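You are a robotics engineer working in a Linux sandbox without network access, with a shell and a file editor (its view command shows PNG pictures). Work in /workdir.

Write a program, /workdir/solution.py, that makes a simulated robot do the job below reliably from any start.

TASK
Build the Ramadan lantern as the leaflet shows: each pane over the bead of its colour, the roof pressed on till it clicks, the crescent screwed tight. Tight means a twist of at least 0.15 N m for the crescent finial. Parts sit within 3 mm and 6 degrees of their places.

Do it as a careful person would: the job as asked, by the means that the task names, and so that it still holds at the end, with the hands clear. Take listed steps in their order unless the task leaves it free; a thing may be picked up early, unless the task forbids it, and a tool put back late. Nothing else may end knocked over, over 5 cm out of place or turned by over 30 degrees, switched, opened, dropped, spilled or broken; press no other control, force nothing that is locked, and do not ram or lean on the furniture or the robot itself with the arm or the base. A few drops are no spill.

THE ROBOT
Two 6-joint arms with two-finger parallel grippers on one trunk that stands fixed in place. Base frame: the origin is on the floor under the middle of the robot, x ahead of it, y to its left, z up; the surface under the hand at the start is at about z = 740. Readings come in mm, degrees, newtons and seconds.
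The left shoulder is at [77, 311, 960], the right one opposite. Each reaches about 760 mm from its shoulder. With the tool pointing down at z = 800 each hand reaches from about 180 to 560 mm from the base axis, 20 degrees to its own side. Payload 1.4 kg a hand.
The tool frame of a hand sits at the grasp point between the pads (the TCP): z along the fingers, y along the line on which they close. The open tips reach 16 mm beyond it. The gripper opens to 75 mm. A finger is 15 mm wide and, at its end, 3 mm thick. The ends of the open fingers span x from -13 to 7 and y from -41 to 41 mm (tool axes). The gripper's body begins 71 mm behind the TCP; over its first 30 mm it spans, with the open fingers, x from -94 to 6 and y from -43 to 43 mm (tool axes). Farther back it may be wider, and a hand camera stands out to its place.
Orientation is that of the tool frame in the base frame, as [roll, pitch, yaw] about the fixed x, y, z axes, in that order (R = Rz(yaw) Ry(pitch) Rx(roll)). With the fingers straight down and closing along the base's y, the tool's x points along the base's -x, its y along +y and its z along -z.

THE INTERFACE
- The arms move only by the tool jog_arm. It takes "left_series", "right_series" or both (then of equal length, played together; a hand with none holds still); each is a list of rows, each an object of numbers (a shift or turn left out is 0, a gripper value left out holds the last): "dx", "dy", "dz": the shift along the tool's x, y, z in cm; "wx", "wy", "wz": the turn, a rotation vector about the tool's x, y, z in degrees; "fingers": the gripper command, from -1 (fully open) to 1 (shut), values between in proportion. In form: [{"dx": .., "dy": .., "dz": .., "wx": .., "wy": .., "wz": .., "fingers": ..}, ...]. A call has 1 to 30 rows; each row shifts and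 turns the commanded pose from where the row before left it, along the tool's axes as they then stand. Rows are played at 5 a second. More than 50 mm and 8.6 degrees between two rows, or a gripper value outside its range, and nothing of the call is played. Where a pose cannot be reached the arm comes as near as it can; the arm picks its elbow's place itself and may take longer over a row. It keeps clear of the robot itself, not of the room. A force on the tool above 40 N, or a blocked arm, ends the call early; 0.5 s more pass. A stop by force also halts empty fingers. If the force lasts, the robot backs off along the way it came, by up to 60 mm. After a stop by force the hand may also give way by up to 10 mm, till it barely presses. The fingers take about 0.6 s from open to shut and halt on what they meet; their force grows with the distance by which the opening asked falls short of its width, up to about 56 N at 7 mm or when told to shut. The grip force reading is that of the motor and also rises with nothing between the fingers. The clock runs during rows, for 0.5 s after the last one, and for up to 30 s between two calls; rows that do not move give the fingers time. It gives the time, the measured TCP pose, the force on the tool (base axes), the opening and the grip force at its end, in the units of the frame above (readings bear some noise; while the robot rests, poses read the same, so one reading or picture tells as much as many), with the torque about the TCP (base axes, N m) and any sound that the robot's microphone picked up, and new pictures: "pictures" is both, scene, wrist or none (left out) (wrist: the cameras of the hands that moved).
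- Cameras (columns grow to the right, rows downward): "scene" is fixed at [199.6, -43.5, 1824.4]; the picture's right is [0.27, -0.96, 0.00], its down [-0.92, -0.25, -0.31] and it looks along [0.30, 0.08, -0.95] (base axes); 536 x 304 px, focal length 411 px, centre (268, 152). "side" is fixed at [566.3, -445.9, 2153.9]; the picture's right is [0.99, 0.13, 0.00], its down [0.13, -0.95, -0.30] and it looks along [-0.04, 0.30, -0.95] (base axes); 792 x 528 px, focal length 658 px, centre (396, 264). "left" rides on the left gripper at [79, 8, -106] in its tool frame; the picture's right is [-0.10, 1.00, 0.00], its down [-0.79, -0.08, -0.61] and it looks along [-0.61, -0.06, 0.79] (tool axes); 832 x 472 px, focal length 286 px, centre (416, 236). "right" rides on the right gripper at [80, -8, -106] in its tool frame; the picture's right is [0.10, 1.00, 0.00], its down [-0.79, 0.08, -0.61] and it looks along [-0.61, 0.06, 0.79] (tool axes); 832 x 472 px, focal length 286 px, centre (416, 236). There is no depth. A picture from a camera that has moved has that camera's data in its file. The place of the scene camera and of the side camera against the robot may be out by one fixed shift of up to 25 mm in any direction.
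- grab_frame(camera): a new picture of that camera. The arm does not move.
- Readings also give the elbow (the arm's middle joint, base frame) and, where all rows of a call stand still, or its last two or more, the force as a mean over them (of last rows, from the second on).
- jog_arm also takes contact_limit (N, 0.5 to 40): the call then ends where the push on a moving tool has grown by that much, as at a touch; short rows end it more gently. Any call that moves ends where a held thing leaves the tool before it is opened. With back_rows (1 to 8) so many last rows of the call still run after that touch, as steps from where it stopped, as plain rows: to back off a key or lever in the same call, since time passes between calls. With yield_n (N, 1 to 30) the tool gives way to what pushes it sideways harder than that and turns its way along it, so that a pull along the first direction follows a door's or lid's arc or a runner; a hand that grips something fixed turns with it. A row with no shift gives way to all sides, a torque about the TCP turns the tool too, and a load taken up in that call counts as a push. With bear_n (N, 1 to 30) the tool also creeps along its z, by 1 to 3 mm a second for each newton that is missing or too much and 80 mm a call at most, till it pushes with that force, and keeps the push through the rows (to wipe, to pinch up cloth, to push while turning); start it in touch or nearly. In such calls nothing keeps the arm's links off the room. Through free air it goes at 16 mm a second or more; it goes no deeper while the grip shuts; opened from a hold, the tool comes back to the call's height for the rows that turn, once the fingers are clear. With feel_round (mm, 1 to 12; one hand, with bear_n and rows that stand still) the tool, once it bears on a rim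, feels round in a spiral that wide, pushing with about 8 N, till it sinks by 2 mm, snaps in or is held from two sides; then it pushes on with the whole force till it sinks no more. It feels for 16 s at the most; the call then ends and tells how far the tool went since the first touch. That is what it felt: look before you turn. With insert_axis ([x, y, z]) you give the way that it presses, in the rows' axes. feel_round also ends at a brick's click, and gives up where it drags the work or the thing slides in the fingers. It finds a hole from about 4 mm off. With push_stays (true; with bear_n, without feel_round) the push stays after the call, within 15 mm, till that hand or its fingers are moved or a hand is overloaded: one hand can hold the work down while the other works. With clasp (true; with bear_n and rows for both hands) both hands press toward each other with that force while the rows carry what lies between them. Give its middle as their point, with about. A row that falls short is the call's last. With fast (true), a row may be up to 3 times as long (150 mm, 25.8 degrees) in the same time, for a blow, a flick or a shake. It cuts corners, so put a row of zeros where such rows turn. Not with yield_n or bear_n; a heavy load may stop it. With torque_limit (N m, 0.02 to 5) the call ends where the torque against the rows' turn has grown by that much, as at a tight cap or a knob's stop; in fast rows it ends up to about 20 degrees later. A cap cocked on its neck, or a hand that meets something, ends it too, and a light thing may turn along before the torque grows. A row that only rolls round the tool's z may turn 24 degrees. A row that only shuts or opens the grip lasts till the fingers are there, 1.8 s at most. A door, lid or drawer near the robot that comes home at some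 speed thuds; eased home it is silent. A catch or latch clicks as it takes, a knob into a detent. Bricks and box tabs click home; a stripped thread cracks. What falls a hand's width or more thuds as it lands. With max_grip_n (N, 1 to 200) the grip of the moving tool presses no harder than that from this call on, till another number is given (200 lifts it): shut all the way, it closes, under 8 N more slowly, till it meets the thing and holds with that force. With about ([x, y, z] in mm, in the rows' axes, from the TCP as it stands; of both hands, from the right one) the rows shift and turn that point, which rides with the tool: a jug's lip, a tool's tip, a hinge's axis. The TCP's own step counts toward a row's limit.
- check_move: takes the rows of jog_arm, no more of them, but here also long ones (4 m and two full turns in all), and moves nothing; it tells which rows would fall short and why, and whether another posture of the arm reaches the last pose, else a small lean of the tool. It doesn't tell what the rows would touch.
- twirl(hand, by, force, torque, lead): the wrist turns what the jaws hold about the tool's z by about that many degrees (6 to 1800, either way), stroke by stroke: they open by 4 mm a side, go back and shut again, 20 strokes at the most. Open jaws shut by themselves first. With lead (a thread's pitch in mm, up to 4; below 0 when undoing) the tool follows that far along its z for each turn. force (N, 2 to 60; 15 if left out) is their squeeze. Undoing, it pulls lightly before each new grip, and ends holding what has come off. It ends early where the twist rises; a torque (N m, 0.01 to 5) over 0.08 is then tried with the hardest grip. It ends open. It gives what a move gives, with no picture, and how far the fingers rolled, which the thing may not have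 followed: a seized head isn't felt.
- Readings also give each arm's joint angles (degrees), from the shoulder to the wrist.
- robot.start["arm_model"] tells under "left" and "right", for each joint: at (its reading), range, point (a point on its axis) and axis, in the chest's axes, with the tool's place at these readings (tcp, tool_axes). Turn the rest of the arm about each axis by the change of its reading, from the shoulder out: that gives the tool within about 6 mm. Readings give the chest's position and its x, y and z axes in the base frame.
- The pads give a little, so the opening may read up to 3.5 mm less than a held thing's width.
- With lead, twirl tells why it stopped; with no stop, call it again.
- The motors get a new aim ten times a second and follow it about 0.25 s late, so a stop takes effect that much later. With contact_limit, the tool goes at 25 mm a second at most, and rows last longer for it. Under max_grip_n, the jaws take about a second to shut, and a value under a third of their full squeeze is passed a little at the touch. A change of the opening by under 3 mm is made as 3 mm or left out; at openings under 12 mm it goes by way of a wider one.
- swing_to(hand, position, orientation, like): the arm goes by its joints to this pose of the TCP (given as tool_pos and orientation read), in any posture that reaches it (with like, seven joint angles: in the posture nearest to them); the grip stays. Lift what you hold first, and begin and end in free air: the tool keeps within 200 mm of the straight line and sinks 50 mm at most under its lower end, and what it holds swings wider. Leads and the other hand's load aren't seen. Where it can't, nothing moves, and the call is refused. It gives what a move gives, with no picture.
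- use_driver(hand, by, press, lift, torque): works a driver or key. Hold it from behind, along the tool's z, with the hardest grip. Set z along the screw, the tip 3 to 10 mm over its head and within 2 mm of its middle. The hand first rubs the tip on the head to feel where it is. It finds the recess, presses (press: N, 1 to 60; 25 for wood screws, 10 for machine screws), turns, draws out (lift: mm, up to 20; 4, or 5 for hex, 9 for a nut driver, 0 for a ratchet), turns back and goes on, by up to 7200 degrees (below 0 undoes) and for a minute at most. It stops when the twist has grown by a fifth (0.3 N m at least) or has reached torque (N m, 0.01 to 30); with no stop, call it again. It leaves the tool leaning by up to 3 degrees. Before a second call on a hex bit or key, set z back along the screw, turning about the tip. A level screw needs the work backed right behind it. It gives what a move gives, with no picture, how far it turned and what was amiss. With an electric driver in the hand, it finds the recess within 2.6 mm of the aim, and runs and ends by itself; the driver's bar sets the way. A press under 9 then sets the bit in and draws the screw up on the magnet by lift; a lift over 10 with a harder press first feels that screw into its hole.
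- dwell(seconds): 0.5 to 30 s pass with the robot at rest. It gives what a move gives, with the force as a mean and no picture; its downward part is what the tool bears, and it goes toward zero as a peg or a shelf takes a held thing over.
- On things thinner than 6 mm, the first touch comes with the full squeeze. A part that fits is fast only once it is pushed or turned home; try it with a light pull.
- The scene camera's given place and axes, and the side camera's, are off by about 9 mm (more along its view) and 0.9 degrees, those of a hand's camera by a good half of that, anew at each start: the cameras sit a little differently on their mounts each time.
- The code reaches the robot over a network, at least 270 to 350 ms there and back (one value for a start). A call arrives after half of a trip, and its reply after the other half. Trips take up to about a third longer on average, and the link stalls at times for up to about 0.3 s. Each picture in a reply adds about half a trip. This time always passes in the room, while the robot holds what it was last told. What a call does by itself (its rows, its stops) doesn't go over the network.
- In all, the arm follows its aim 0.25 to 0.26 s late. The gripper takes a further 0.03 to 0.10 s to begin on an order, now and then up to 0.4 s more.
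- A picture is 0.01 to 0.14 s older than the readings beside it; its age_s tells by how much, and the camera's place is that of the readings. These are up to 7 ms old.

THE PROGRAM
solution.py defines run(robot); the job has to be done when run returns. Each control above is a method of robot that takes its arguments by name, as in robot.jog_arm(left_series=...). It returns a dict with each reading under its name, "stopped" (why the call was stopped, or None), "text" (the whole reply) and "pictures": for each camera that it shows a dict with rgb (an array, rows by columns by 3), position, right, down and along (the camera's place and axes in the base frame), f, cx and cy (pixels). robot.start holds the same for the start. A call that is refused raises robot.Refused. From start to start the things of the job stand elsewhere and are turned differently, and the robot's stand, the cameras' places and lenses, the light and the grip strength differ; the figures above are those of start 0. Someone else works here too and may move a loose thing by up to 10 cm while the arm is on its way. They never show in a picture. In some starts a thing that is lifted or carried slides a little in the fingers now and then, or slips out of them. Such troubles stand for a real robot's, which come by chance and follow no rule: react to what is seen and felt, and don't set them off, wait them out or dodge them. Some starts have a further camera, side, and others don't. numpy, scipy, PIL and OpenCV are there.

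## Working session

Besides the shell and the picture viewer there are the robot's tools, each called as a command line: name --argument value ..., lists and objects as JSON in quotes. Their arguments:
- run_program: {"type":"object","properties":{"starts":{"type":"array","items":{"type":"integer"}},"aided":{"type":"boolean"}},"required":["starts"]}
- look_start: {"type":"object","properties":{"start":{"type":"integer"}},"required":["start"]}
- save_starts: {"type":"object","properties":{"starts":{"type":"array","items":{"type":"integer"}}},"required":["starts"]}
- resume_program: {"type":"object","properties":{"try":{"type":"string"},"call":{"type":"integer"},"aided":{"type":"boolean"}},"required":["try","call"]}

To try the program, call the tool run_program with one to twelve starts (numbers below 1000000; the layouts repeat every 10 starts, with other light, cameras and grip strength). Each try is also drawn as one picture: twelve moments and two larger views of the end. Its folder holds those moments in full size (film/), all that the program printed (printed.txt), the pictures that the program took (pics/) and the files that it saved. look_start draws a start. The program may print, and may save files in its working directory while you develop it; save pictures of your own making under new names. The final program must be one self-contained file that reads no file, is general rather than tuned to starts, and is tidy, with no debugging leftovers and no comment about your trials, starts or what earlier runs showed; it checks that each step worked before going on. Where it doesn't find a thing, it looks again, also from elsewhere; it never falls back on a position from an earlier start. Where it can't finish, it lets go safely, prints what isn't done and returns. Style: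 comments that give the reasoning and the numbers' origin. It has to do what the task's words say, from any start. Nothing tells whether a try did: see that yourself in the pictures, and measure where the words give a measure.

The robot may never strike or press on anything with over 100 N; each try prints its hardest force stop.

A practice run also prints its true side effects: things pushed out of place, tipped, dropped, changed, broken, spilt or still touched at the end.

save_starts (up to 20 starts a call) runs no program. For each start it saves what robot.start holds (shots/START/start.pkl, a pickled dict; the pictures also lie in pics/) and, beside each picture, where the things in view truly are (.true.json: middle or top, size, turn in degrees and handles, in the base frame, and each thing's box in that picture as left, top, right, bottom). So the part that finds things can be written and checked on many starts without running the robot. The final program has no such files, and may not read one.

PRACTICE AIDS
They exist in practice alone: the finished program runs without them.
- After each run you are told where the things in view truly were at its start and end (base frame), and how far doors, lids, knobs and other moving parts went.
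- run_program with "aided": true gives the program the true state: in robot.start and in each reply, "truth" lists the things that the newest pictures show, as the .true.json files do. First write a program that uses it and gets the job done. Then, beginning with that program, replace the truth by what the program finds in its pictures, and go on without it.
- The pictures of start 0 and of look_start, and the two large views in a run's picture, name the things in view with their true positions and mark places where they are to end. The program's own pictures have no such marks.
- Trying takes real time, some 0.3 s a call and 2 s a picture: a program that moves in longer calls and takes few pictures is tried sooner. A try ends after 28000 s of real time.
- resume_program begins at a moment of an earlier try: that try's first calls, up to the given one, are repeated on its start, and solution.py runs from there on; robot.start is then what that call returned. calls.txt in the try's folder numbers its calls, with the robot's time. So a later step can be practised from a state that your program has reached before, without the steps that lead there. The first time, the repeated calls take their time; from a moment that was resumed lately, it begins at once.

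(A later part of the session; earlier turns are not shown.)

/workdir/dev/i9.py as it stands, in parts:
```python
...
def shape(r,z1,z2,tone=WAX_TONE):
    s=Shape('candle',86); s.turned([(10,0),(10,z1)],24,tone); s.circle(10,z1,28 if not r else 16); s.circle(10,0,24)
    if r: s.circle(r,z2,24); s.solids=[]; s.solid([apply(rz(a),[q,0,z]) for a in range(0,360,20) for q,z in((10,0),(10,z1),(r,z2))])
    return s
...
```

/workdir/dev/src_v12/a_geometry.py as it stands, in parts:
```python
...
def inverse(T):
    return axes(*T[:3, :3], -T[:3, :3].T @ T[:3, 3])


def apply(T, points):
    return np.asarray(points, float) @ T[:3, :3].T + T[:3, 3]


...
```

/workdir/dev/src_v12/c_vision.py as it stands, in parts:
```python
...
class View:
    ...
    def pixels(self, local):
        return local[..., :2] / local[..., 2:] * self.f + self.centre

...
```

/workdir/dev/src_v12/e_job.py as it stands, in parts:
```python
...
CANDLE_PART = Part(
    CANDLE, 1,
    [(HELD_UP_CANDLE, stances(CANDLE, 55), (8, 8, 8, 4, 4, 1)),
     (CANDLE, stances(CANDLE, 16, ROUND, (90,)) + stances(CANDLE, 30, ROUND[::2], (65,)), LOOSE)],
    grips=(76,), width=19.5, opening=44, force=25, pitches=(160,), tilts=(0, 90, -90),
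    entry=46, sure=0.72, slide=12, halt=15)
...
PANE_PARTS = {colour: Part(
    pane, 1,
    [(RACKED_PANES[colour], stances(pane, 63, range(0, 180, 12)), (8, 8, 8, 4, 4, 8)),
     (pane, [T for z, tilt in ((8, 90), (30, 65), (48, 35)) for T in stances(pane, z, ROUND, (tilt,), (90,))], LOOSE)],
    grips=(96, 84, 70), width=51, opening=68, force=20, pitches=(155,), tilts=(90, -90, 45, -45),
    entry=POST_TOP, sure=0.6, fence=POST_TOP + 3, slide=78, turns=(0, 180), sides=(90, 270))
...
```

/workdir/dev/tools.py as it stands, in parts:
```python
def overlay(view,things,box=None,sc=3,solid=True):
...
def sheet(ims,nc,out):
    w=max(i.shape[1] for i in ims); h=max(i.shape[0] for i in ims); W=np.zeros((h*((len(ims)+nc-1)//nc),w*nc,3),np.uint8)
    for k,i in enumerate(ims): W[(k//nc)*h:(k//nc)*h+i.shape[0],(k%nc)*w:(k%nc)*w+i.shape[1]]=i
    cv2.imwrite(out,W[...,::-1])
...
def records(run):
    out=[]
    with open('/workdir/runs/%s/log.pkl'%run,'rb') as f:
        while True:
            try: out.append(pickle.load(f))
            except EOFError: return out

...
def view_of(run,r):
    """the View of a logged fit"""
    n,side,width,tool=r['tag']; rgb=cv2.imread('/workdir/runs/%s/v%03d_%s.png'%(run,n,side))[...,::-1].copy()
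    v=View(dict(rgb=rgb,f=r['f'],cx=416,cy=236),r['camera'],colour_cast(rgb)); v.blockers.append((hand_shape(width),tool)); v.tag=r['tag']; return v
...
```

run_program --starts '[3021,3023,3026,3028,4020,4022,4024]'

```text
start 3021: the program ran to its end; ended at 1425 s after 671 calls; force stops 0; side effects: none; picture: runs/044_start3021/film.png
truly, at the start (base frame, mm): lantern frame middle [557.0, 27.0, 804.0], turned 81.0 degrees; tall wax candle middle [405.0, 374.0, 795.0], turned -91.0 degrees; red pane middle [470.0, 373.0, 803.0], turned -91.0 degrees; green pane middle [471.0, 449.0, 803.0], turned -91.0 degrees; blue pane middle [469.0, 297.0, 803.0], turned -91.0 degrees; red pane middle [544.0, 448.0, 803.0], turned -91.0 degrees; green pane middle [542.0, 296.0, 803.0], turned -91.0 degrees; blue pane middle [543.0, 372.0, 803.0], turned -91.0 degrees; copper dome middle [504.0, -382.0, 768.0], turned 42.0 degrees; lantern roof middle [492.0, -185.0, 808.0], turned -87.0 degrees; crescent finial middle [432.0, -379.0, 756.0], turned 8.0 degrees; pane board middle [475.0, 373.0, 756.0], turned -91.0 degrees; roof board middle [495.0, -237.0, 746.0], turned -87.0 degrees
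truly, at the end (base frame, mm): lantern frame middle [283.0, 5.0, 804.0], turned 98.0 degrees; tall wax candle middle [283.0, 5.0, 807.0], turned -156.0 degrees; red pane middle [335.0, 13.0, 815.0], turned 98.0 degrees; green pane middle [263.0, -43.0, 815.0], turned -22.0 degrees; blue pane middle [315.0, -36.0, 815.0], turned 38.0 degrees; red pane middle [232.0, -2.0, 815.0], turned -83.0 degrees; green pane middle [303.0, 54.0, 815.0], turned 158.0 degrees; blue pane middle [252.0, 47.0, 815.0], turned -142.0 degrees; copper dome middle [284.0, 5.0, 937.0], turned 123.0 degrees; lantern roof middle [283.0, 5.0, 916.0], turned -23.0 degrees; crescent finial middle [283.0, 5.0, 991.0], turned -169.0 degrees; pane board middle [477.0, 372.0, 756.0], turned -91.0 degrees; roof board middle [497.0, -236.0, 746.0], turned -86.0 degrees
green pane: dropped on purpose; trying again
blue pane: dropped on purpose; trying again
#547 STOP stopped in row 12 (right hand): the held thing left the tool; the commanded pose is now the measured one
roof: stopped in row 12 (right hand): the held thing left the tool; the commanded pose is now the measured one; trying again
roof: it is not in its place; trying again
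The lantern is built.

start 3023: the program ran to its end; ended at 1623 s after 770 calls; force stops 0; side effects: none; picture: runs/044_start3023/film.png
truly, at the start (base frame, mm): lantern frame middle [564.0, -31.0, 804.0], turned -11.0 degrees; tall wax candle middle [406.0, 275.0, 795.0], turned -80.0 degrees; red pane middle [470.0, 286.0, 803.0], turned -80.0 degrees; green pane middle [457.0, 361.0, 803.0], turned -80.0 degrees; blue pane middle [483.0, 212.0, 803.0], turned -80.0 degrees; red pane middle [529.0, 374.0, 803.0], turned -80.0 degrees; green pane middle [555.0, 224.0, 803.0], turned -80.0 degrees; blue pane middle [542.0, 299.0, 803.0], turned -80.0 degrees; copper dome middle [515.0, -321.0, 773.0], turned -173.0 degrees; lantern roof middle [401.0, -477.0, 803.0], turned -64.0 degrees; crescent finial middle [378.0, -323.0, 753.0], turned 56.0 degrees; pane board middle [475.0, 287.0, 756.0], turned -80.0 degrees; roof board middle [485.0, -346.0, 746.0], turned -84.0 degrees
truly, at the end (base frame, mm): lantern frame middle [318.0, 32.0, 804.0], turned -16.0 degrees; tall wax candle middle [318.0, 32.0, 807.0], turned -112.0 degrees; red pane middle [333.0, 82.0, 815.0], turned 164.0 degrees; green pane middle [354.0, -5.0, 815.0], turned 43.0 degrees; blue pane middle [268.0, 20.0, 815.0], turned -77.0 degrees; red pane middle [303.0, -18.0, 815.0], turned 163.0 degrees; green pane middle [282.0, 70.0, 815.0], turned -137.0 degrees; blue pane middle [369.0, 44.0, 815.0], turned -76.0 degrees; copper dome middle [318.0, 32.0, 937.0], turned -116.0 degrees; lantern roof middle [318.0, 32.0, 916.0], turned 43.0 degrees; crescent finial middle [318.0, 32.0, 991.0], turned 143.0 degrees; pane board middle [477.0, 285.0,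 756.0], turned -80.0 degrees; roof board middle [485.0, -346.0, 746.0], turned -84.0 degrees
#314 TEXT left hand out of reach, approached as far as the arm can: row 1 (row 1: the arm can't take that pose from this posture; short by 0.0 mm and 3.0 degreegreen pane: the arm fell short; trying again
#353 TEXT left hand out of reach, approached as far as the arm can: row 1 (row 1: the arm can't take that pose from this posture; short by 0.0 mm and 3.0 degreegreen pane: the arm fell short; trying again
blue pane: dropped on purpose; trying again
The lantern is built.

start 3026: the program ran to its end; ended at 1147 s after 539 calls; force stops 0; side effects: none; picture: runs/044_start3026/film.png
truly, at the start (base frame, mm): lantern frame middle [557.0, 13.0, 804.0], turned -72.0 degrees; tall wax candle middle [408.0, 305.0, 795.0], turned -94.0 degrees; red pane middle [473.0, 300.0, 803.0], turned -94.0 degrees; green pane middle [479.0, 376.0, 803.0], turned -94.0 degrees; blue pane middle [467.0, 224.0, 803.0], turned -94.0 degrees; red pane middle [552.0, 370.0, 803.0], turned -94.0 degrees; green pane middle [540.0, 218.0, 803.0], turned -94.0 degrees; blue pane middle [546.0, 294.0, 803.0], turned -94.0 degrees; copper dome middle [530.0, -418.0, 773.0], turned -118.0 degrees; lantern roof middle [393.0, -300.0, 807.0], turned -121.0 degrees; crescent finial middle [415.0, -485.0, 753.0], turned -129.0 degrees; roof board middle [489.0, -359.0, 746.0], turned -97.0 degrees; pane board middle [478.0, 299.0, 756.0], turned -94.0 degrees
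truly, at the end (base frame, mm): lantern frame middle [316.0, 27.0, 804.0], turned -78.0 degrees; tall wax candle middle [316.0, 27.0, 807.0], turned -126.0 degrees; red pane middle [265.0, 16.0, 815.0], turned 102.0 degrees; green pane middle [301.0, -23.0, 815.0], turned 162.0 degrees; blue pane middle [281.0, 65.0, 815.0], turned 43.0 degrees; red pane middle [367.0, 38.0, 815.0], turned -78.0 degrees; green pane middle [588.0, 243.0, 803.0], turned -92.0 degrees; blue pane middle [351.0, -12.0, 815.0], turned -138.0 degrees; copper dome middle [317.0, 26.0, 937.0], turned -62.0 degrees; lantern roof middle [316.0, 27.0, 916.0], turned -78.0 degrees; crescent finial middle [316.0, 27.0, 991.0], turned 67.0 degrees; roof board middle [490.0, -358.0, 746.0], turned -97.0 degrees; pane board middle [521.0, 321.0, 756.0], turned -92.0 degrees
red pane: it is no longer where it was; trying again
red pane: it is no longer where it was; trying again
green pane: dropped on purpose; trying again
#278 LOST green pane it lies out of reach
blue pane: dropped on purpose; trying again
The lantern is built.

start 3028: the program ran to its end; ended at 1743 s after 808 calls; force stops 0; side effects: none; picture: runs/044_start3028/film.png
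truly, at the start (base frame, mm): lantern frame middle [464.0, -145.0, 804.0], turned 147.0 degrees; tall wax candle middle [406.0, 188.0, 795.0], turned -85.0 degrees; red pane middle [471.0, 194.0, 803.0], turned -85.0 degrees; green pane middle [464.0, 269.0, 803.0], turned -85.0 degrees; blue pane middle [478.0, 118.0, 803.0], turned -85.0 degrees; red pane middle [537.0, 276.0, 803.0], turned -85.0 degrees; green pane middle [550.0, 124.0, 803.0], turned -85.0 degrees; blue pane middle [544.0, 200.0, 803.0], turned -85.0 degrees; copper dome middle [549.0, -572.0, 773.0], turned 25.0 degrees; lantern roof middle [436.0, -395.0, 808.0], turned 145.0 degrees; crescent finial middle [576.0, -412.0, 753.0], turned -105.0 degrees; pane board middle [476.0, 194.0, 756.0], turned -85.0 degrees; roof board middle [482.0, -452.0, 746.0], turned -95.0 degrees
truly, at the end (base frame, mm): lantern frame middle [304.0, 3.0, 804.0], turned 156.0 degrees; tall wax candle middle [303.0, 3.0, 807.0], turned -126.0 degrees; red pane middle [324.0, 50.0, 815.0], turned -24.0 degrees; green pane middle [273.0, 45.0, 815.0], turned 36.0 degrees; blue pane middle [235.0, -24.0, 790.0], turned 88.0 degrees; red pane middle [283.0, -45.0, 815.0], turned 157.0 degrees; green pane middle [334.0, -39.0, 815.0], turned -144.0 degrees; blue pane middle [252.0, -2.0, 815.0], turned -84.0 degrees; copper dome middle [304.0, 2.0, 937.0], turned 103.0 degrees; lantern roof middle [304.0, 3.0, 916.0], turned -145.0 degrees; crescent finial middle [304.0, 3.0, 991.0], turned 80.0 degrees; roof board middle [481.0, -451.0, 746.0], turned -96.0 degrees; pane board middle [476.0, 194.0, 756.0], turned -85.0 degrees
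green pane: it stuck on its way down; trying again
green pane: it stuck on its way down; trying again
blue pane: dropped on purpose; trying again
blue pane: it is not in its place; trying again
#636 LOST blue pane it lies out of reach
The lantern is built.

start 4020: the program ran to its end; ended at 1422 s after 800 calls; force stops 0; side effects: none; picture: runs/044_start4020/film.png
truly, at the start (base frame, mm): lantern frame middle [550.0, 26.0, 804.0], turned -114.0 degrees; tall wax candle middle [460.0, 317.0, 795.0], turned -82.0 degrees; red pane middle [524.0, 326.0, 803.0], turned -82.0 degrees; green pane middle [513.0, 402.0, 803.0], turned -82.0 degrees; blue pane middle [535.0, 251.0, 803.0], turned -82.0 degrees; red pane middle [585.0, 412.0, 803.0], turned -82.0 degrees; green pane middle [607.0, 262.0, 803.0], turned -82.0 degrees; blue pane middle [596.0, 337.0, 803.0], turned -82.0 degrees; copper dome middle [562.0, -397.0, 773.0], turned 117.0 degrees; lantern roof middle [512.0, -251.0, 808.0], turned -111.0 degrees; crescent finial middle [427.0, -448.0, 749.0], turned 22.0 degrees; roof board middle [493.0, -281.0, 746.0], turned -77.0 degrees; pane board middle [529.0, 327.0, 756.0], turned -82.0 degrees
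truly, at the end (base frame, mm): lantern frame middle [316.0, 29.0, 804.0], turned -138.0 degrees; tall wax candle middle [316.0, 29.0, 807.0], turned -39.0 degrees; red pane middle [281.0, 68.0, 815.0], turned -137.0 degrees; green pane middle [266.0, 18.0, 815.0], turned -78.0 degrees; blue pane middle [301.0, -20.0, 815.0], turned 162.0 degrees; red pane middle [352.0, -9.0, 815.0], turned -137.0 degrees; green pane middle [368.0, 41.0, 815.0], turned -78.0 degrees; blue pane middle [332.0, 79.0, 815.0], turned 162.0 degrees; copper dome middle [408.0, -26.0, 763.0], turned -170.0 degrees; lantern roof middle [316.0, 29.0, 916.0], turned -78.0 degrees; crescent finial middle [427.0, -448.0, 749.0], turned 22.0 degrees; roof board middle [493.0, -281.0, 746.0], turned -77.0 degrees; pane board middle [529.0, 327.0, 756.0], turned -82.0 degrees
candle: it would not go in; trying again
roof: dropped on purpose; trying again
dome: dropped on purpose; trying again
dome: it lies out of reach; trying again
#798 LOST dome it lies out of reach
Stopped, as it lies out of reach. Not done: dome, finial, screwing.

start 4022: the program ran to its end; ended at 1882 s after 884 calls; force stops 0; side effects: ln dome is still touched; picture: runs/044_start4022/film.png
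truly, at the start (base frame, mm): lantern frame middle [526.0, -15.0, 804.0], turned 114.0 degrees; tall wax candle middle [459.0, 323.0, 795.0], turned -84.0 degrees; red pane middle [524.0, 330.0, 803.0], turned -84.0 degrees; green pane middle [516.0, 406.0, 803.0], turned -84.0 degrees; blue pane middle [531.0, 255.0, 803.0], turned -84.0 degrees; red pane middle [588.0, 413.0, 803.0], turned -84.0 degrees; green pane middle [604.0, 262.0, 803.0], turned -84.0 degrees; blue pane middle [596.0, 338.0, 803.0], turned -84.0 degrees; copper dome middle [436.0, -422.0, 768.0], turned -24.0 degrees; lantern roof middle [486.0, -247.0, 808.0], turned 139.0 degrees; crescent finial middle [510.0, -383.0, 761.0], turned -16.0 degrees; roof board middle [535.0, -300.0, 746.0], turned -90.0 degrees; pane board middle [529.0, 331.0, 756.0], turned -84.0 degrees
truly, at the end (base frame, mm): lantern frame middle [320.0, 1.0, 804.0], turned 98.0 degrees; tall wax candle middle [321.0, 1.0, 807.0], turned -175.0 degrees; red pane middle [269.0, -6.0, 815.0], turned -81.0 degrees; green pane middle [301.0, -48.0, 815.0], turned 159.0 degrees; blue pane middle [288.0, 42.0, 815.0], turned -142.0 degrees; red pane middle [372.0, 9.0, 815.0], turned -82.0 degrees; green pane middle [339.0, 49.0, 815.0], turned 158.0 degrees; blue pane middle [352.0, -40.0, 815.0], turned -142.0 degrees; copper dome middle [273.0, 356.0, 1064.0], turned 15.0 degrees; lantern roof middle [320.0, 1.0, 916.0], turned 158.0 degrees; crescent finial middle [511.0, -384.0, 761.0], turned -16.0 degrees; pane board middle [528.0, 331.0, 756.0], turned -84.0 degrees; roof board middle [535.0, -300.0, 746.0], turned -90.0 degrees
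dome: it would not go in; trying again
dome: it would not go in; trying again
dome: the fingers missed it; trying again
dome: it stuck on its way down; trying again
dome: it stuck on its way down; trying again
Stopped, as it could not be put in its place. Not done: dome, finial, screwing.

start 4024: the program ran to its end; ended at 971 s after 503 calls; force stops 0; side effects: none; picture: runs/044_start4024/film.png
truly, at the start (base frame, mm): lantern frame middle [516.0, -16.0, 804.0], turned 88.0 degrees; tall wax candle middle [412.0, 324.0, 795.0], turned -85.0 degrees; red pane middle [477.0, 330.0, 803.0], turned -85.0 degrees; green pane middle [470.0, 406.0, 803.0], turned -85.0 degrees; blue pane middle [483.0, 254.0, 803.0], turned -85.0 degrees; red pane middle [543.0, 412.0, 803.0], turned -85.0 degrees; green pane middle [556.0, 261.0, 803.0], turned -85.0 degrees; blue pane middle [549.0, 336.0, 803.0], turned -85.0 degrees; copper dome middle [518.0, -421.0, 773.0], turned -132.0 degrees; lantern roof middle [396.0, -270.0, 808.0], turned -59.0 degrees; crescent finial middle [384.0, -438.0, 749.0], turned -109.0 degrees; roof board middle [485.0, -300.0, 746.0], turned -90.0 degrees; pane board middle [482.0, 331.0, 756.0], turned -85.0 degrees
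truly, at the end (base frame, mm): lantern frame middle [315.0, 11.0, 804.0], turned 99.0 degrees; tall wax candle middle [313.0, 14.0, 796.0], turned 3.0 degrees; red pane middle [264.0, 2.0, 815.0], turned -81.0 degrees; green pane middle [297.0, -39.0, 815.0], turned 159.0 degrees; blue pane middle [282.0, 51.0, 815.0], turned -141.0 degrees; red pane middle [367.0, 19.0, 815.0], turned -80.0 degrees; green pane middle [334.0, 59.0, 815.0], turned 159.0 degrees; blue pane middle [348.0, -30.0, 815.0], turned -140.0 degrees; copper dome middle [316.0, 11.0, 937.0], turned -56.0 degrees; lantern roof middle [315.0, 11.0, 916.0], turned -21.0 degrees; crescent finial middle [315.0, 11.0, 991.0], turned -156.0 degrees; pane board middle [481.0, 331.0, 756.0], turned -85.0 degrees; roof board middle [485.0, -300.0, 746.0], turned -90.0 degrees
candle: dropped on purpose; trying again
roof: dropped on purpose; trying again
dome: dropped on purpose; trying again
finial: dropped on purpose; trying again
The lantern is built.
```

```bash
cd /workdir/dev; echo ---4024; awk '/===== candle/{p=1} /===== .* pane/{exit} p' /workdir/runs/044_start4024/out.txt | grep -v "errors\|follow" | cut -c1-130; echo ---3026; awk '/===== red/{p=1} /===== blue/{exit} p' /workdir/runs/044_start3026/out.txt | grep -v "errors\|follow\|held\|enter" | cut -c1-150
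```

```text
---4024
#27 ===== candle
#28 spot candle 0.8 88 [407.0 336.4 757.5 | yaw -0.0 tilt 1.1]
#29 spot candle 0.82 88 [407.1 336.4 757.8 | yaw -0.0 tilt 1.5]
#29 plan 69.26 160.0 [ 0.  0. 76.] [-6.7  -0.84  1.56 -2.52 -8.09 -5.8 ]
#30 spot candle 0.83 88 [407.4 334.7 756.2 | yaw -0.0 tilt 1.8]
#30 plan 69.11 160.0 [ 0.  0. 76.] [ 1.92 -2.15 -0.79  0.52 -0.13  1.19]
#31 spot candle 0.93 88 [405.8 333.6 754.3 | yaw 0.0 tilt 0.8]
#31 plan 68.72 160.0 [ 0.  0. 76.] [ 0.14 -0.41 -0.06  1.98  1.41  4.86]
#39 short 0.49 False
#40 grip 19.0 [ 0.81 -0.59  0.25]
#41 turn 18.33 0
#42 DROP candle 2 [376.7 233.8 963.8 | yaw -175.5 tilt 162.8]
#43 TEXT heard: thud
candle: dropped on purpose; trying again
#46 spot candle 0.88 91 [365.5 246.3 752.9 | yaw 116.3 tilt 91.6]
#47 spot candle 0.92 90 [365.7 246.5 750.7 | yaw -177.2 tilt 91.7]
#47 neighbours [('red pane', '[472.7 344.2 748.6 | yaw 90.3 tilt 2.0]'), ('green pane', '[463.5 419.0 750.0 | yaw 91.6 tilt 1.4]')
#47 rack 0.78 103 [478.9 344.6 736.6 | yaw -84.5 tilt 0.5]
#47 plan -19.81 105.0 [ 8.39  0.24 78.25] [-10.21  21.15   2.41   9.6   -4.    35.5 ]
#48 spot candle 0.89 102 [365.0 244.8 748.8 | yaw -81.1 tilt 88.0]
#48 plan -18.9 105.0 [ 5.79  0.17 77.55] [-3.2  -2.05  0.96 -0.21  3.58 -0.21]
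#49 spot candle 0.96 81 [366.2 244.2 749.5 | yaw -83.4 tilt 87.7]
#49 plan -18.33 105.0 [ 5.28  0.2  77.41] [-2.63  0.56  0.59 -0.05  0.04 -0.05]
#62 short -0.49 True
#63 grip 19.0 [ 0.11 -0.3   5.4 ]
#64 turn -7.63 0
#65 held 0.88 74 True [3.72 0.11 0.73 0.05 0.14 0.68]
#65 aside -10.41 [258.5 192.8 750.0 | yaw 150.0 tilt 90.0]
#79 spot candle 0.91 94 [254.7 196.4 753.4 | yaw -67.0 tilt 92.1]
#80 spot candle 0.91 94 [253.6 196.2 751.6 | yaw -101.5 tilt 93.6]
#80 neighbours [('red pane', '[428.4 336.7 760.2 | yaw 70.4 tilt 7.3]'), ('blue pane', '[427.1 269.9 766.4 | yaw 119.2 tilt 4.4]')
#80 rack 0.66 134 [477.5 345.4 731.7 | yaw -84.2 tilt 0.8]
#80 plan -13.9 110.0 [-9.11 -0.2  79.32] [-44.94  33.67  10.05   7.8   30.65 -76.98]
#81 spot candle 0.87 82 [256.3 190.6 744.3 | yaw -143.6 tilt 84.1]
#81 plan 47.36 120.0 [ 1.51  0.07 76.87] [ 6.08 -1.98  2.64  0.98  0.52 -1.67]
#82 spot candle 0.87 85 [257.1 191.2 746.7 | yaw 164.4 tilt 87.5]
#82 plan -12.19 115.0 [ 5.89  1.1  78.79] [-3.01 -1.08 -1.33 -0.09 -1.36 -0.15]
#92 short 2.13 True
#93 grip 19.0 [0.16 0.25 6.8 ]
#94 turn 2.46 0
#96 held 0.76 71 False [-0. -0. -0.  0.  0.  0.]
#96 enter 19.81 [-5.77 -2.57 41.81 -0.64  2.69 -0.1 ]
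#97 held 0.66 77 False [-0.39  0.14  0.33  0.03  0.19 -0.18]
#97 enter 13.22 [-14.68  -6.3   35.22  -1.28   7.75   1.86]
#98 held 0.59 80 False [-0. -0. -0.  0.  0.  0.]
#98 enter 2.41 [-15.18  -5.36  24.41  -2.61  10.53   0.9 ]
#99 held 0.6 77 False [ 0. -0.  0.  0.  0.  0.]
#99 enter 7.57 [-16.34  -5.41  29.57  -2.68   9.69   1.31]
#101 held 0.55 77 False [ 0.22  0.01 -0.74  0.    2.27 -0.23]
#101 enter 12.35 [-0.57  2.92 34.35  3.23 -4.71 -0.06]
#102 held 0.64 80 True [-0.56 -1.58 -0.76  1.63  4.45 -0.34]
#102 enter 6.13 [ 2.71  2.11 28.13  1.28 -2.06 -0.99]
#103 held 0.6 80 True [-0.78 -1.04 -0.56  0.92  5.11  0.15]
#103 enter 4.72 [ 2.99  0.36 26.72 -0.23 -1.26 -0.22]
#109 sunk [ 0.21 -1.38 -8.39]
#110 held 0.67 82 True [ 0.68 -3.64 -0.13  2.29  4.97  1.29]
#110 enter -9.69 [ 0.62  2.   12.31  1.66 -1.83 -1.57]
#112 down -0.78 [ 1.38  1.01 -0.79  0.44 -0.62  0.17]
#116 lantern 0.84 627 [316.7 19.0 740.2 | yaw -19.8 tilt 0.3]
#116 inspect 0.18 72 (0.67, array([ 0.01,  0.05, -6.43,  0.19,  0.26, -0.  ]))
#117 lantern 0.84 498 [317.0 19.4 740.3 | yaw -19.8 tilt 0.5]
#117 inspect 0.48 67 (0.33, array([-0.31,  0.14, -7.85, -0.12, -0.54, -0.01]))
#118 lantern 0.87 508 [317.9 20.1 739.1 | yaw -19.7 tilt 0.1]
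#118 inspect 0.68 68 (0.75, array([-0.22,  1.55, -7.3 , -2.04, -0.28, -0.  ]))
#118 took 335.93 31.36 266.9
#118 STATE 1
---3026
#64 ===== red pane
#65 spot red pane 0.96 100 [465.7 305.5 747.3 | yaw 85.6 tilt 0.3]
#66 spot red pane 0.94 100 [464.0 302.5 748.5 | yaw 86.2 tilt 0.4]
#66 plan 62.15 155.0 [ 0.  0. 96.] [ -3.7   -3.41   0.91   1.01 -11.41   4.67]
#68 spot red pane 0.95 100 [463.8 301.9 749.1 | yaw 86.9 tilt 0.7]
#68 plan 62.06 155.0 [ 0.  0. 96.] [-2.78 -0.31  1.27 -0.21  0.22 -0.41]
#69 spot red pane 0.95 100 [464.1 302.2 749.3 | yaw 86.0 tilt 0.2]
#69 plan 62.05 155.0 [ 0.  0. 96.] [-0.23  0.93  0.11  0.67 -0.43  0.47]
#76 short 0.63 False
#77 grip 51.4 [ 0.94 -0.34  0.28]
#78 turn 8.14 0
#79 DROP red pane 2 [354.2 150.5 982.4 | yaw 175.8 tilt 157.9]
#80 TEXT heard: thud
red pane: dropped on purpose; trying again
#83 spot red pane 0.95 128 [456.2 146.6 739.9 | yaw -93.7 tilt 88.8]
#84 spot red pane 0.96 128 [457.2 146.2 738.5 | yaw -93.7 tilt 89.4]
#84 neighbours [('green pane', '[534.1 224.9 747.7 | yaw 84.6 tilt 0.9]'), ('blue pane', '[456.0 230.0 751.8 | yaw 86.9 tilt 0.9]'), ('blue pane', '[5
#84 rack 0.71 169 [468.0 305.2 738.0 | yaw -93.8 tilt 0.6]
#84 plan -2.06 90.0 [ 0. 14. 70.] [-40.56  -6.62   9.59  -5.04  14.37 -19.74]
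#85 spot red pane 0.97 128 [354.0 152.3 739.8 | yaw 86.2 tilt 89.4]
#85 rack 0.65 138 [466.7 301.9 739.8 | yaw -93.8 tilt 1.1]
#85 plan -2.55 90.0 [ 0.   14.41 70.  ] [ 2.47 -0.58 -0.01  0.76 -1.    0.25]
#86 spot red pane 0.97 128 [353.5 150.4 739.7 | yaw 86.1 tilt 89.1]
#86 rack 0.62 114 [466.4 299.5 739.8 | yaw -93.9 tilt 2.0]
#86 plan -2.41 90.0 [ 0.   14.16 70.  ] [ 1.23  0.08 -0.02  1.65 -0.02 -0.1 ]
#94 short 1.84 True
#96 grip 51.4 [25.29 -0.43 15.1 ]
#97 turn -71.55 0
#97 turn -71.55 1
#99 lantern 0.83 486 [320.5 19.9 739.4 | yaw -19.1 tilt 0.0]
#100 handover -12.07 [370.0 75.5 935.8 | yaw 0.0 tilt 30.0]
#101 plan -19.76 175.0 [ 0.  0. 96.] [-118.68  378.34   44.67  -41.91  -12.09  -79.86]
#102 aloft 0.59 112 [390.7 89.6 957.1 | yaw -1.7 tilt 51.8]
#102 plan -89.3 165.0 [ 0.  0. 96.] [ 3.11 -0.73 -2.23  2.94 -1.02  0.14]
#103 aloft 0.54 91 [407.5 96.9 975.1 | yaw -16.7 tilt 64.9]
#103 plan -79.52 140.0 [ 0.  0. 96.] [-1.54 10.03  0.71 13.4  13.29  9.35]
#104 aloft 0.35 107 [394.2 110.6 977.2 | yaw -6.7 tilt 69.7]
red pane: it is no longer where it was; trying again
#110 lantern 0.88 479 [307.2 27.2 738.7 | yaw -17.3 tilt 0.1]
#110 turn -98.75 0
#110 turn -98.75 1
#112 lantern 0.83 486 [320.8 20.1 739.7 | yaw -19.1 tilt 0.2]
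#113 handover -11.28 [370.0 75.5 935.8 | yaw 0.0 tilt 30.0]
#113 NEAR -45.94 22 inf -43.41
#114 plan -18.46 175.0 [ 0.  0. 96.] [-116.56  380.73   42.88  -41.26  -12.57  -80.37]
#115 aloft 0.47 128 [386.4 70.8 932.5 | yaw -1.6 tilt 31.4]
red pane: it is no longer where it was; trying again
#121 lantern 0.88 478 [308.2 27.1 739.0 | yaw -17.3 tilt 0.0]
#121 turn -104.36 0
#121 turn -104.36 1
#123 lantern 0.82 490 [321.1 20.2 739.5 | yaw -19.1 tilt 0.2]
#124 handover -11.33 [370.0 -4.5 935.8 | yaw 0.0 tilt 30.0]
#125 plan -19.53 175.0 [ 0.  0. 96.] [-118.28  301.49   42.32  -41.3   -12.46  -80.6 ]
#126 aloft 0.52 128 [385.8 -7.2 930.8 | yaw -2.6 tilt 31.2]
#126 plan -16.82 175.0 [ 0.  0. 96.] [-1.82  0.68  1.28  1.54 -1.14  2.22]
#127 aloft 0.71 128 [386.2 -7.7 932.2 | yaw -2.4 tilt 31.1]
#127 plan -16.69 175.0 [ 0.  0. 96.] [-0.25 -1.8   0.19  0.15  0.03 -0.03]
#133 short 0.39 False
#134 grip 51.4 [ 0.1  -0.44  0.4 ]
#137 turn 8.37 0
#146 sunk [ 0.15 -0.19 -8.75]
#150 down -1.18 [ 0.2   0.06 -1.18 -0.55 -0.16 -0.08]
#153 lantern 0.88 417 [321.7 19.0 740.5 | yaw -19.2 tilt 0.1]
#153 inspect 0.94 39 (0.6, array([-0.  ,  0.49, -1.87, -0.28, -0.01, -0.65]))
#153 took 424.66 26.78 356.1
#153 STATE 2
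#153 ===== red pane
#155 lantern 0.87 577 [308.4 26.8 740.4 | yaw -17.1 tilt 0.2]
#156 spot red pane 0.97 100 [547.4 379.5 745.4 | yaw 88.8 tilt 1.2]
#157 spot red pane 0.98 100 [543.5 376.7 747.1 | yaw 86.1 tilt 0.8]
#157 neighbours [('green pane', '[531.9 225.7 749.7 | yaw 86.9 tilt 0.9]'), ('blue pane', '[538.1 300.1 747.8 | yaw 86.3 tilt 1.0]'), ('green pane', '
#157 rack 0.84 67 [469.9 305.1 735.1 | yaw -93.6 tilt 1.0]
#157 plan 58.67 155.0 [ 0.  0. 96.] [ -2.88  -1.64   0.71   4.08 -10.49  12.52]
#158 spot red pane 0.99 100 [544.4 374.9 749.1 | yaw 85.7 tilt 0.1]
#158 rack 0.84 67 [469.7 305.0 736.1 | yaw -94.1 tilt 0.7]
#158 plan 57.95 155.0 [ 0.  0. 96.] [-0.37 -1.9   0.15  0.36 -1.39  0.26]
#159 spot red pane 0.99 100 [544.4 374.6 750.0 | yaw 86.0 tilt 0.3]
#159 rack 0.83 64 [470.0 304.1 736.2 | yaw -94.2 tilt 0.5]
#159 plan 58.03 155.0 [ 0.  0. 96.] [-0.49 -0.72  0.22 -0.27 -0.63 -0.21]
#169 short -1.98 False
#170 grip 51.4 [-1.61  0.28 -1.46]
#171 turn 13.41 0
#181 sunk [-0.75 -0.27 -8.22]
#185 down -0.76 [-0.05 -1.03 -0.76  0.41 -0.77  0.15]
#188 lantern 0.89 397 [307.7 27.4 741.2 | yaw -17.0 tilt 0.5]
#188 inspect 1.0 37 (1.0, array([ 0.  , -0.14,  0.14, -0.44, -0.02, -0.33]))
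#188 took 115.89 9.03 422.8
#188 STATE 3
#188 ===== green pane
#189 spot green pane 0.97 100 [469.4 382.0 749.2 | yaw 84.7 tilt 0.8]
#190 spot green pane 0.97 100 [470.5 382.1 748.3 | yaw 86.4 tilt 0.5]
#190 plan 62.12 165.0 [ 0.  0. 96.] [-9.85  2.13  2.27  3.08 -1.82 14.61]
#191 spot green pane 0.98 100 [471.5 380.3 747.9 | yaw 86.3 tilt 0.4]
#191 rack 0.75 183 [470.3 305.4 735.8 | yaw -94.2 tilt 0.6]
#191 plan 62.05 165.0 [ 0.  0. 96.] [-1.78 -1.06  0.47  0.39 -0.31  0.01]
#192 spot green pane 0.98 100 [471.4 380.0 748.3 | yaw 85.8 tilt 0.2]
#192 rack 0.67 182 [469.9 304.4 737.0 | yaw -93.7 tilt 0.6]
#192 plan 62.05 165.0 [ 0.  0. 96.] [-1.02 -0.84  0.28  0.42  0.68  0.83]
#200 short 0.42 False
#201 grip 51.4 [0.01 0.07 0.43]
#202 turn 12.02 0
#203 DROP green pane 2 [362.9 132.5 983.0 | yaw 175.9 tilt 167.1]
#204 TEXT heard: thud
green pane: dropped on purpose; trying again
#207 spot green pane 0.96 128 [467.3 127.8 740.1 | yaw -93.4 tilt 88.9]
#208 spot green pane 0.95 128 [466.9 128.6 737.5 | yaw -93.4 tilt 89.2]
#208 neighbours [('green pane', '[532.3 223.6 748.6 | yaw 85.8 tilt 0.9]'), ('blue pane', '[457.9 229.6 750.2 | yaw 86.4 tilt 0.5]')]
#208 rack 0.82 133 [468.4 303.2 737.6 | yaw -93.6 tilt 0.6]
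#208 plan -7.66 90.0 [ 0.   13.93 70.  ] [ 14.2   -7.26  -0.3   -4.97   2.98 -21.99]
#210 spot green pane 0.93 128 [365.1 133.6 738.1 | yaw 86.5 tilt 89.4]
#210 plan -6.5 90.0 [ 0.   14.41 84.  ] [13.82  0.14  0.26  4.82 -1.7   0.11]
#211 spot green pane 0.95 128 [365.1 133.8 739.4 | yaw 86.7 tilt 89.2]
#211 plan -6.13 90.0 [ 0.  14.4 84. ] [-1.   -1.25  0.01 -0.49 -0.24 -0.19]
#221 short 1.82 True
#223 grip 51.2 [11.93 -0.39 14.78]
#224 turn -73.85 0
#224 turn -73.85 1
#226 lantern 0.86 438 [321.4 20.0 739.6 | yaw -19.3 tilt 0.2]
#227 handover -9.7 [370.0 75.5 935.8 | yaw 0.0 tilt 30.0]
#227 NEAR -46.32 22 inf -43.84
#228 plan -17.6 175.0 [ 0.  0. 96.] [-116.14  382.22   41.22  -42.05  -12.2   -80.39]
#229 aloft 0.7 128 [385.3 70.4 928.9 | yaw -0.8 tilt 31.4]
#229 plan -12.79 175.0 [ 0.  0. 96.] [ 0.57 -0.24 -0.4   0.57 -1.1   1.33]
#230 aloft 0.81 128 [387.4 69.3 929.8 | yaw -1.1 tilt 31.8]
#230 plan -11.87 175.0 [ 0.  0. 96.] [ 1.11 -2.48 -0.84  0.34 -0.48 -0.12]
#236 short -0.09 False
#237 grip 51.5 [ 0.02  0.11 -0.13]
#240 turn 7.96 0
#253 sunk [-0.1   0.13 -8.63]
#258 down 0.51 [ 0.17  0.23  0.51 -0.28  0.15  0.09]
#261 lantern 0.84 474 [321.8 18.8 740.0 | yaw -19.4 tilt 0.2]
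#261 inspect 0.85 40 (1.0, array([ 0.  , -0.37,  0.71,  0.86,  0.02, -0.35]))
#261 took 268.5 18.22 567.6
#261 STATE 4
#261 ===== green pane
#263 lantern 0.86 532 [308.0 27.2 740.4 | yaw -16.9 tilt 0.3]
#264 spot green pane 0.99 100 [538.5 222.9 742.4 | yaw 84.3 tilt 1.2]
#265 spot green pane 0.99 100 [533.7 219.8 748.2 | yaw 85.6 tilt 0.6]
#265 neighbours [('blue pane', '[536.6 296.9 749.4 | yaw 86.4 tilt 0.9]'), ('green pane', '[505.4 248.0 747.9 | yaw 3.4 tilt 2.2]'), ('blue pane', '[4
#265 rack 0.8 74 [469.3 301.5 736.0 | yaw -94.0 tilt 0.5]
#267 lantern 0.86 400 [321.1 20.1 740.0 | yaw -19.2 tilt 0.2]
#268 spot green pane 0.98 100 [551.3 203.5 749.4 | yaw 82.2 tilt 1.9]
#269 spot green pane 0.97 100 [550.3 204.8 751.0 | yaw 82.6 tilt 1.4]
#269 neighbours [('green pane', '[564.9 229.9 743.8 | yaw 113.6 tilt 3.6]'), ('blue pane', '[560.2 282.1 752.9 | yaw 84.3 tilt 0.1]'), ('blue pane', '
#269 rack 0.77 198 [491.9 287.6 739.6 | yaw -95.9 tilt 0.7]
#271 lantern 0.87 540 [307.5 27.1 740.3 | yaw -17.2 tilt 0.2]
#272 spot green pane 1.0 100 [534.8 224.1 746.3 | yaw 85.9 tilt 0.2]
#273 spot green pane 1.0 100 [534.3 222.9 748.2 | yaw 85.7 tilt 0.7]
#275 lantern 0.85 399 [321.3 20.5 739.5 | yaw -19.1 tilt 0.2]
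#277 spot green pane 0.97 100 [552.2 204.2 748.1 | yaw 82.4 tilt 1.7]
#278 spot green pane 0.98 100 [550.7 205.3 751.3 | yaw 82.5 tilt 0.7]
#278 LOST green pane it lies out of reach
#279 STATE 5
```

```bash
cd /workdir/dev; python - <<'EOF'
from lib import *
ims=[]
for run,ns in (('044_start4024',(80,82,96,103,110,118)),('044_start3026',(102,115,126))):
    R=[r for r in records(run) if r['kind']=='fit' and r['tag']]
    PARTS={p.shape.name:p for p in (CANDLE_PART,*PANE_PARTS.values())}
    for n in ns:
        g=[r for r in R if r['tag'][0]==n and r['name'] in PARTS and ('candle' in r['name'])==('4024' in run)]
        r=max(g,key=lambda r:r['score']); v=view_of(run,r); sh=PARTS[r['name']].shape
        c=v.pixels(apply(inverse(v.camera)@r['pose'],sh.middle)).astype(int); x0=int(np.clip(c[0]-110,0,612)); y0=int(np.clip(c[1]-90,0,292))
        im=overlay(v,[(sh,r['pose'])],(x0,y0,x0+220,y0+180),2); cv2.putText(im,'%d %.2f'%(n,r['score']),(4,16),0,.55,(255,255,255),1); ims.append(im)
sheet(ims,3,'/workdir/pics/m.png')
EOF
grep -n "CANDLE\|WICK" src/b_shapes.py; sed -n '/^def candle_shape/,/^def /p' src/b_shapes.py
```

```text
109:PANE_HEIGHT, CANDLE_HEIGHT, DOME_HEIGHT = 102.0, 86.0, 42.0
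216:    s = Shape('candle', CANDLE_HEIGHT)
217:    s.turned([(10, hidden), (10, CANDLE_HEIGHT - 2)], 24)
218:    s.circle(10, CANDLE_HEIGHT - 2, 16)
219:    s.circle(7.6, CANDLE_HEIGHT, 24)
227:    s = Shape('wick', CANDLE_HEIGHT)
228:    s.turned([(0.8, CANDLE_HEIGHT + 1), (0.8, CANDLE_HEIGHT + 6)], 12)
278:CANDLE, HELD_UP_CANDLE, WICK = candle_shape(), candle_shape(20), wick_shape()
def candle_shape(hidden=0.0):
    s = Shape('candle', CANDLE_HEIGHT)
    s.turned([(10, hidden), (10, CANDLE_HEIGHT - 2)], 24)
    s.circle(10, CANDLE_HEIGHT - 2, 16)
    s.circle(7.6, CANDLE_HEIGHT, 24)
    s.paint('wax', [(10, 0, z) for z in np.linspace(hidden + 8, 78, 5)], 6)
    if not hidden:
        s.circle(10, 0, 24)
    return s


def wick_shape():
```

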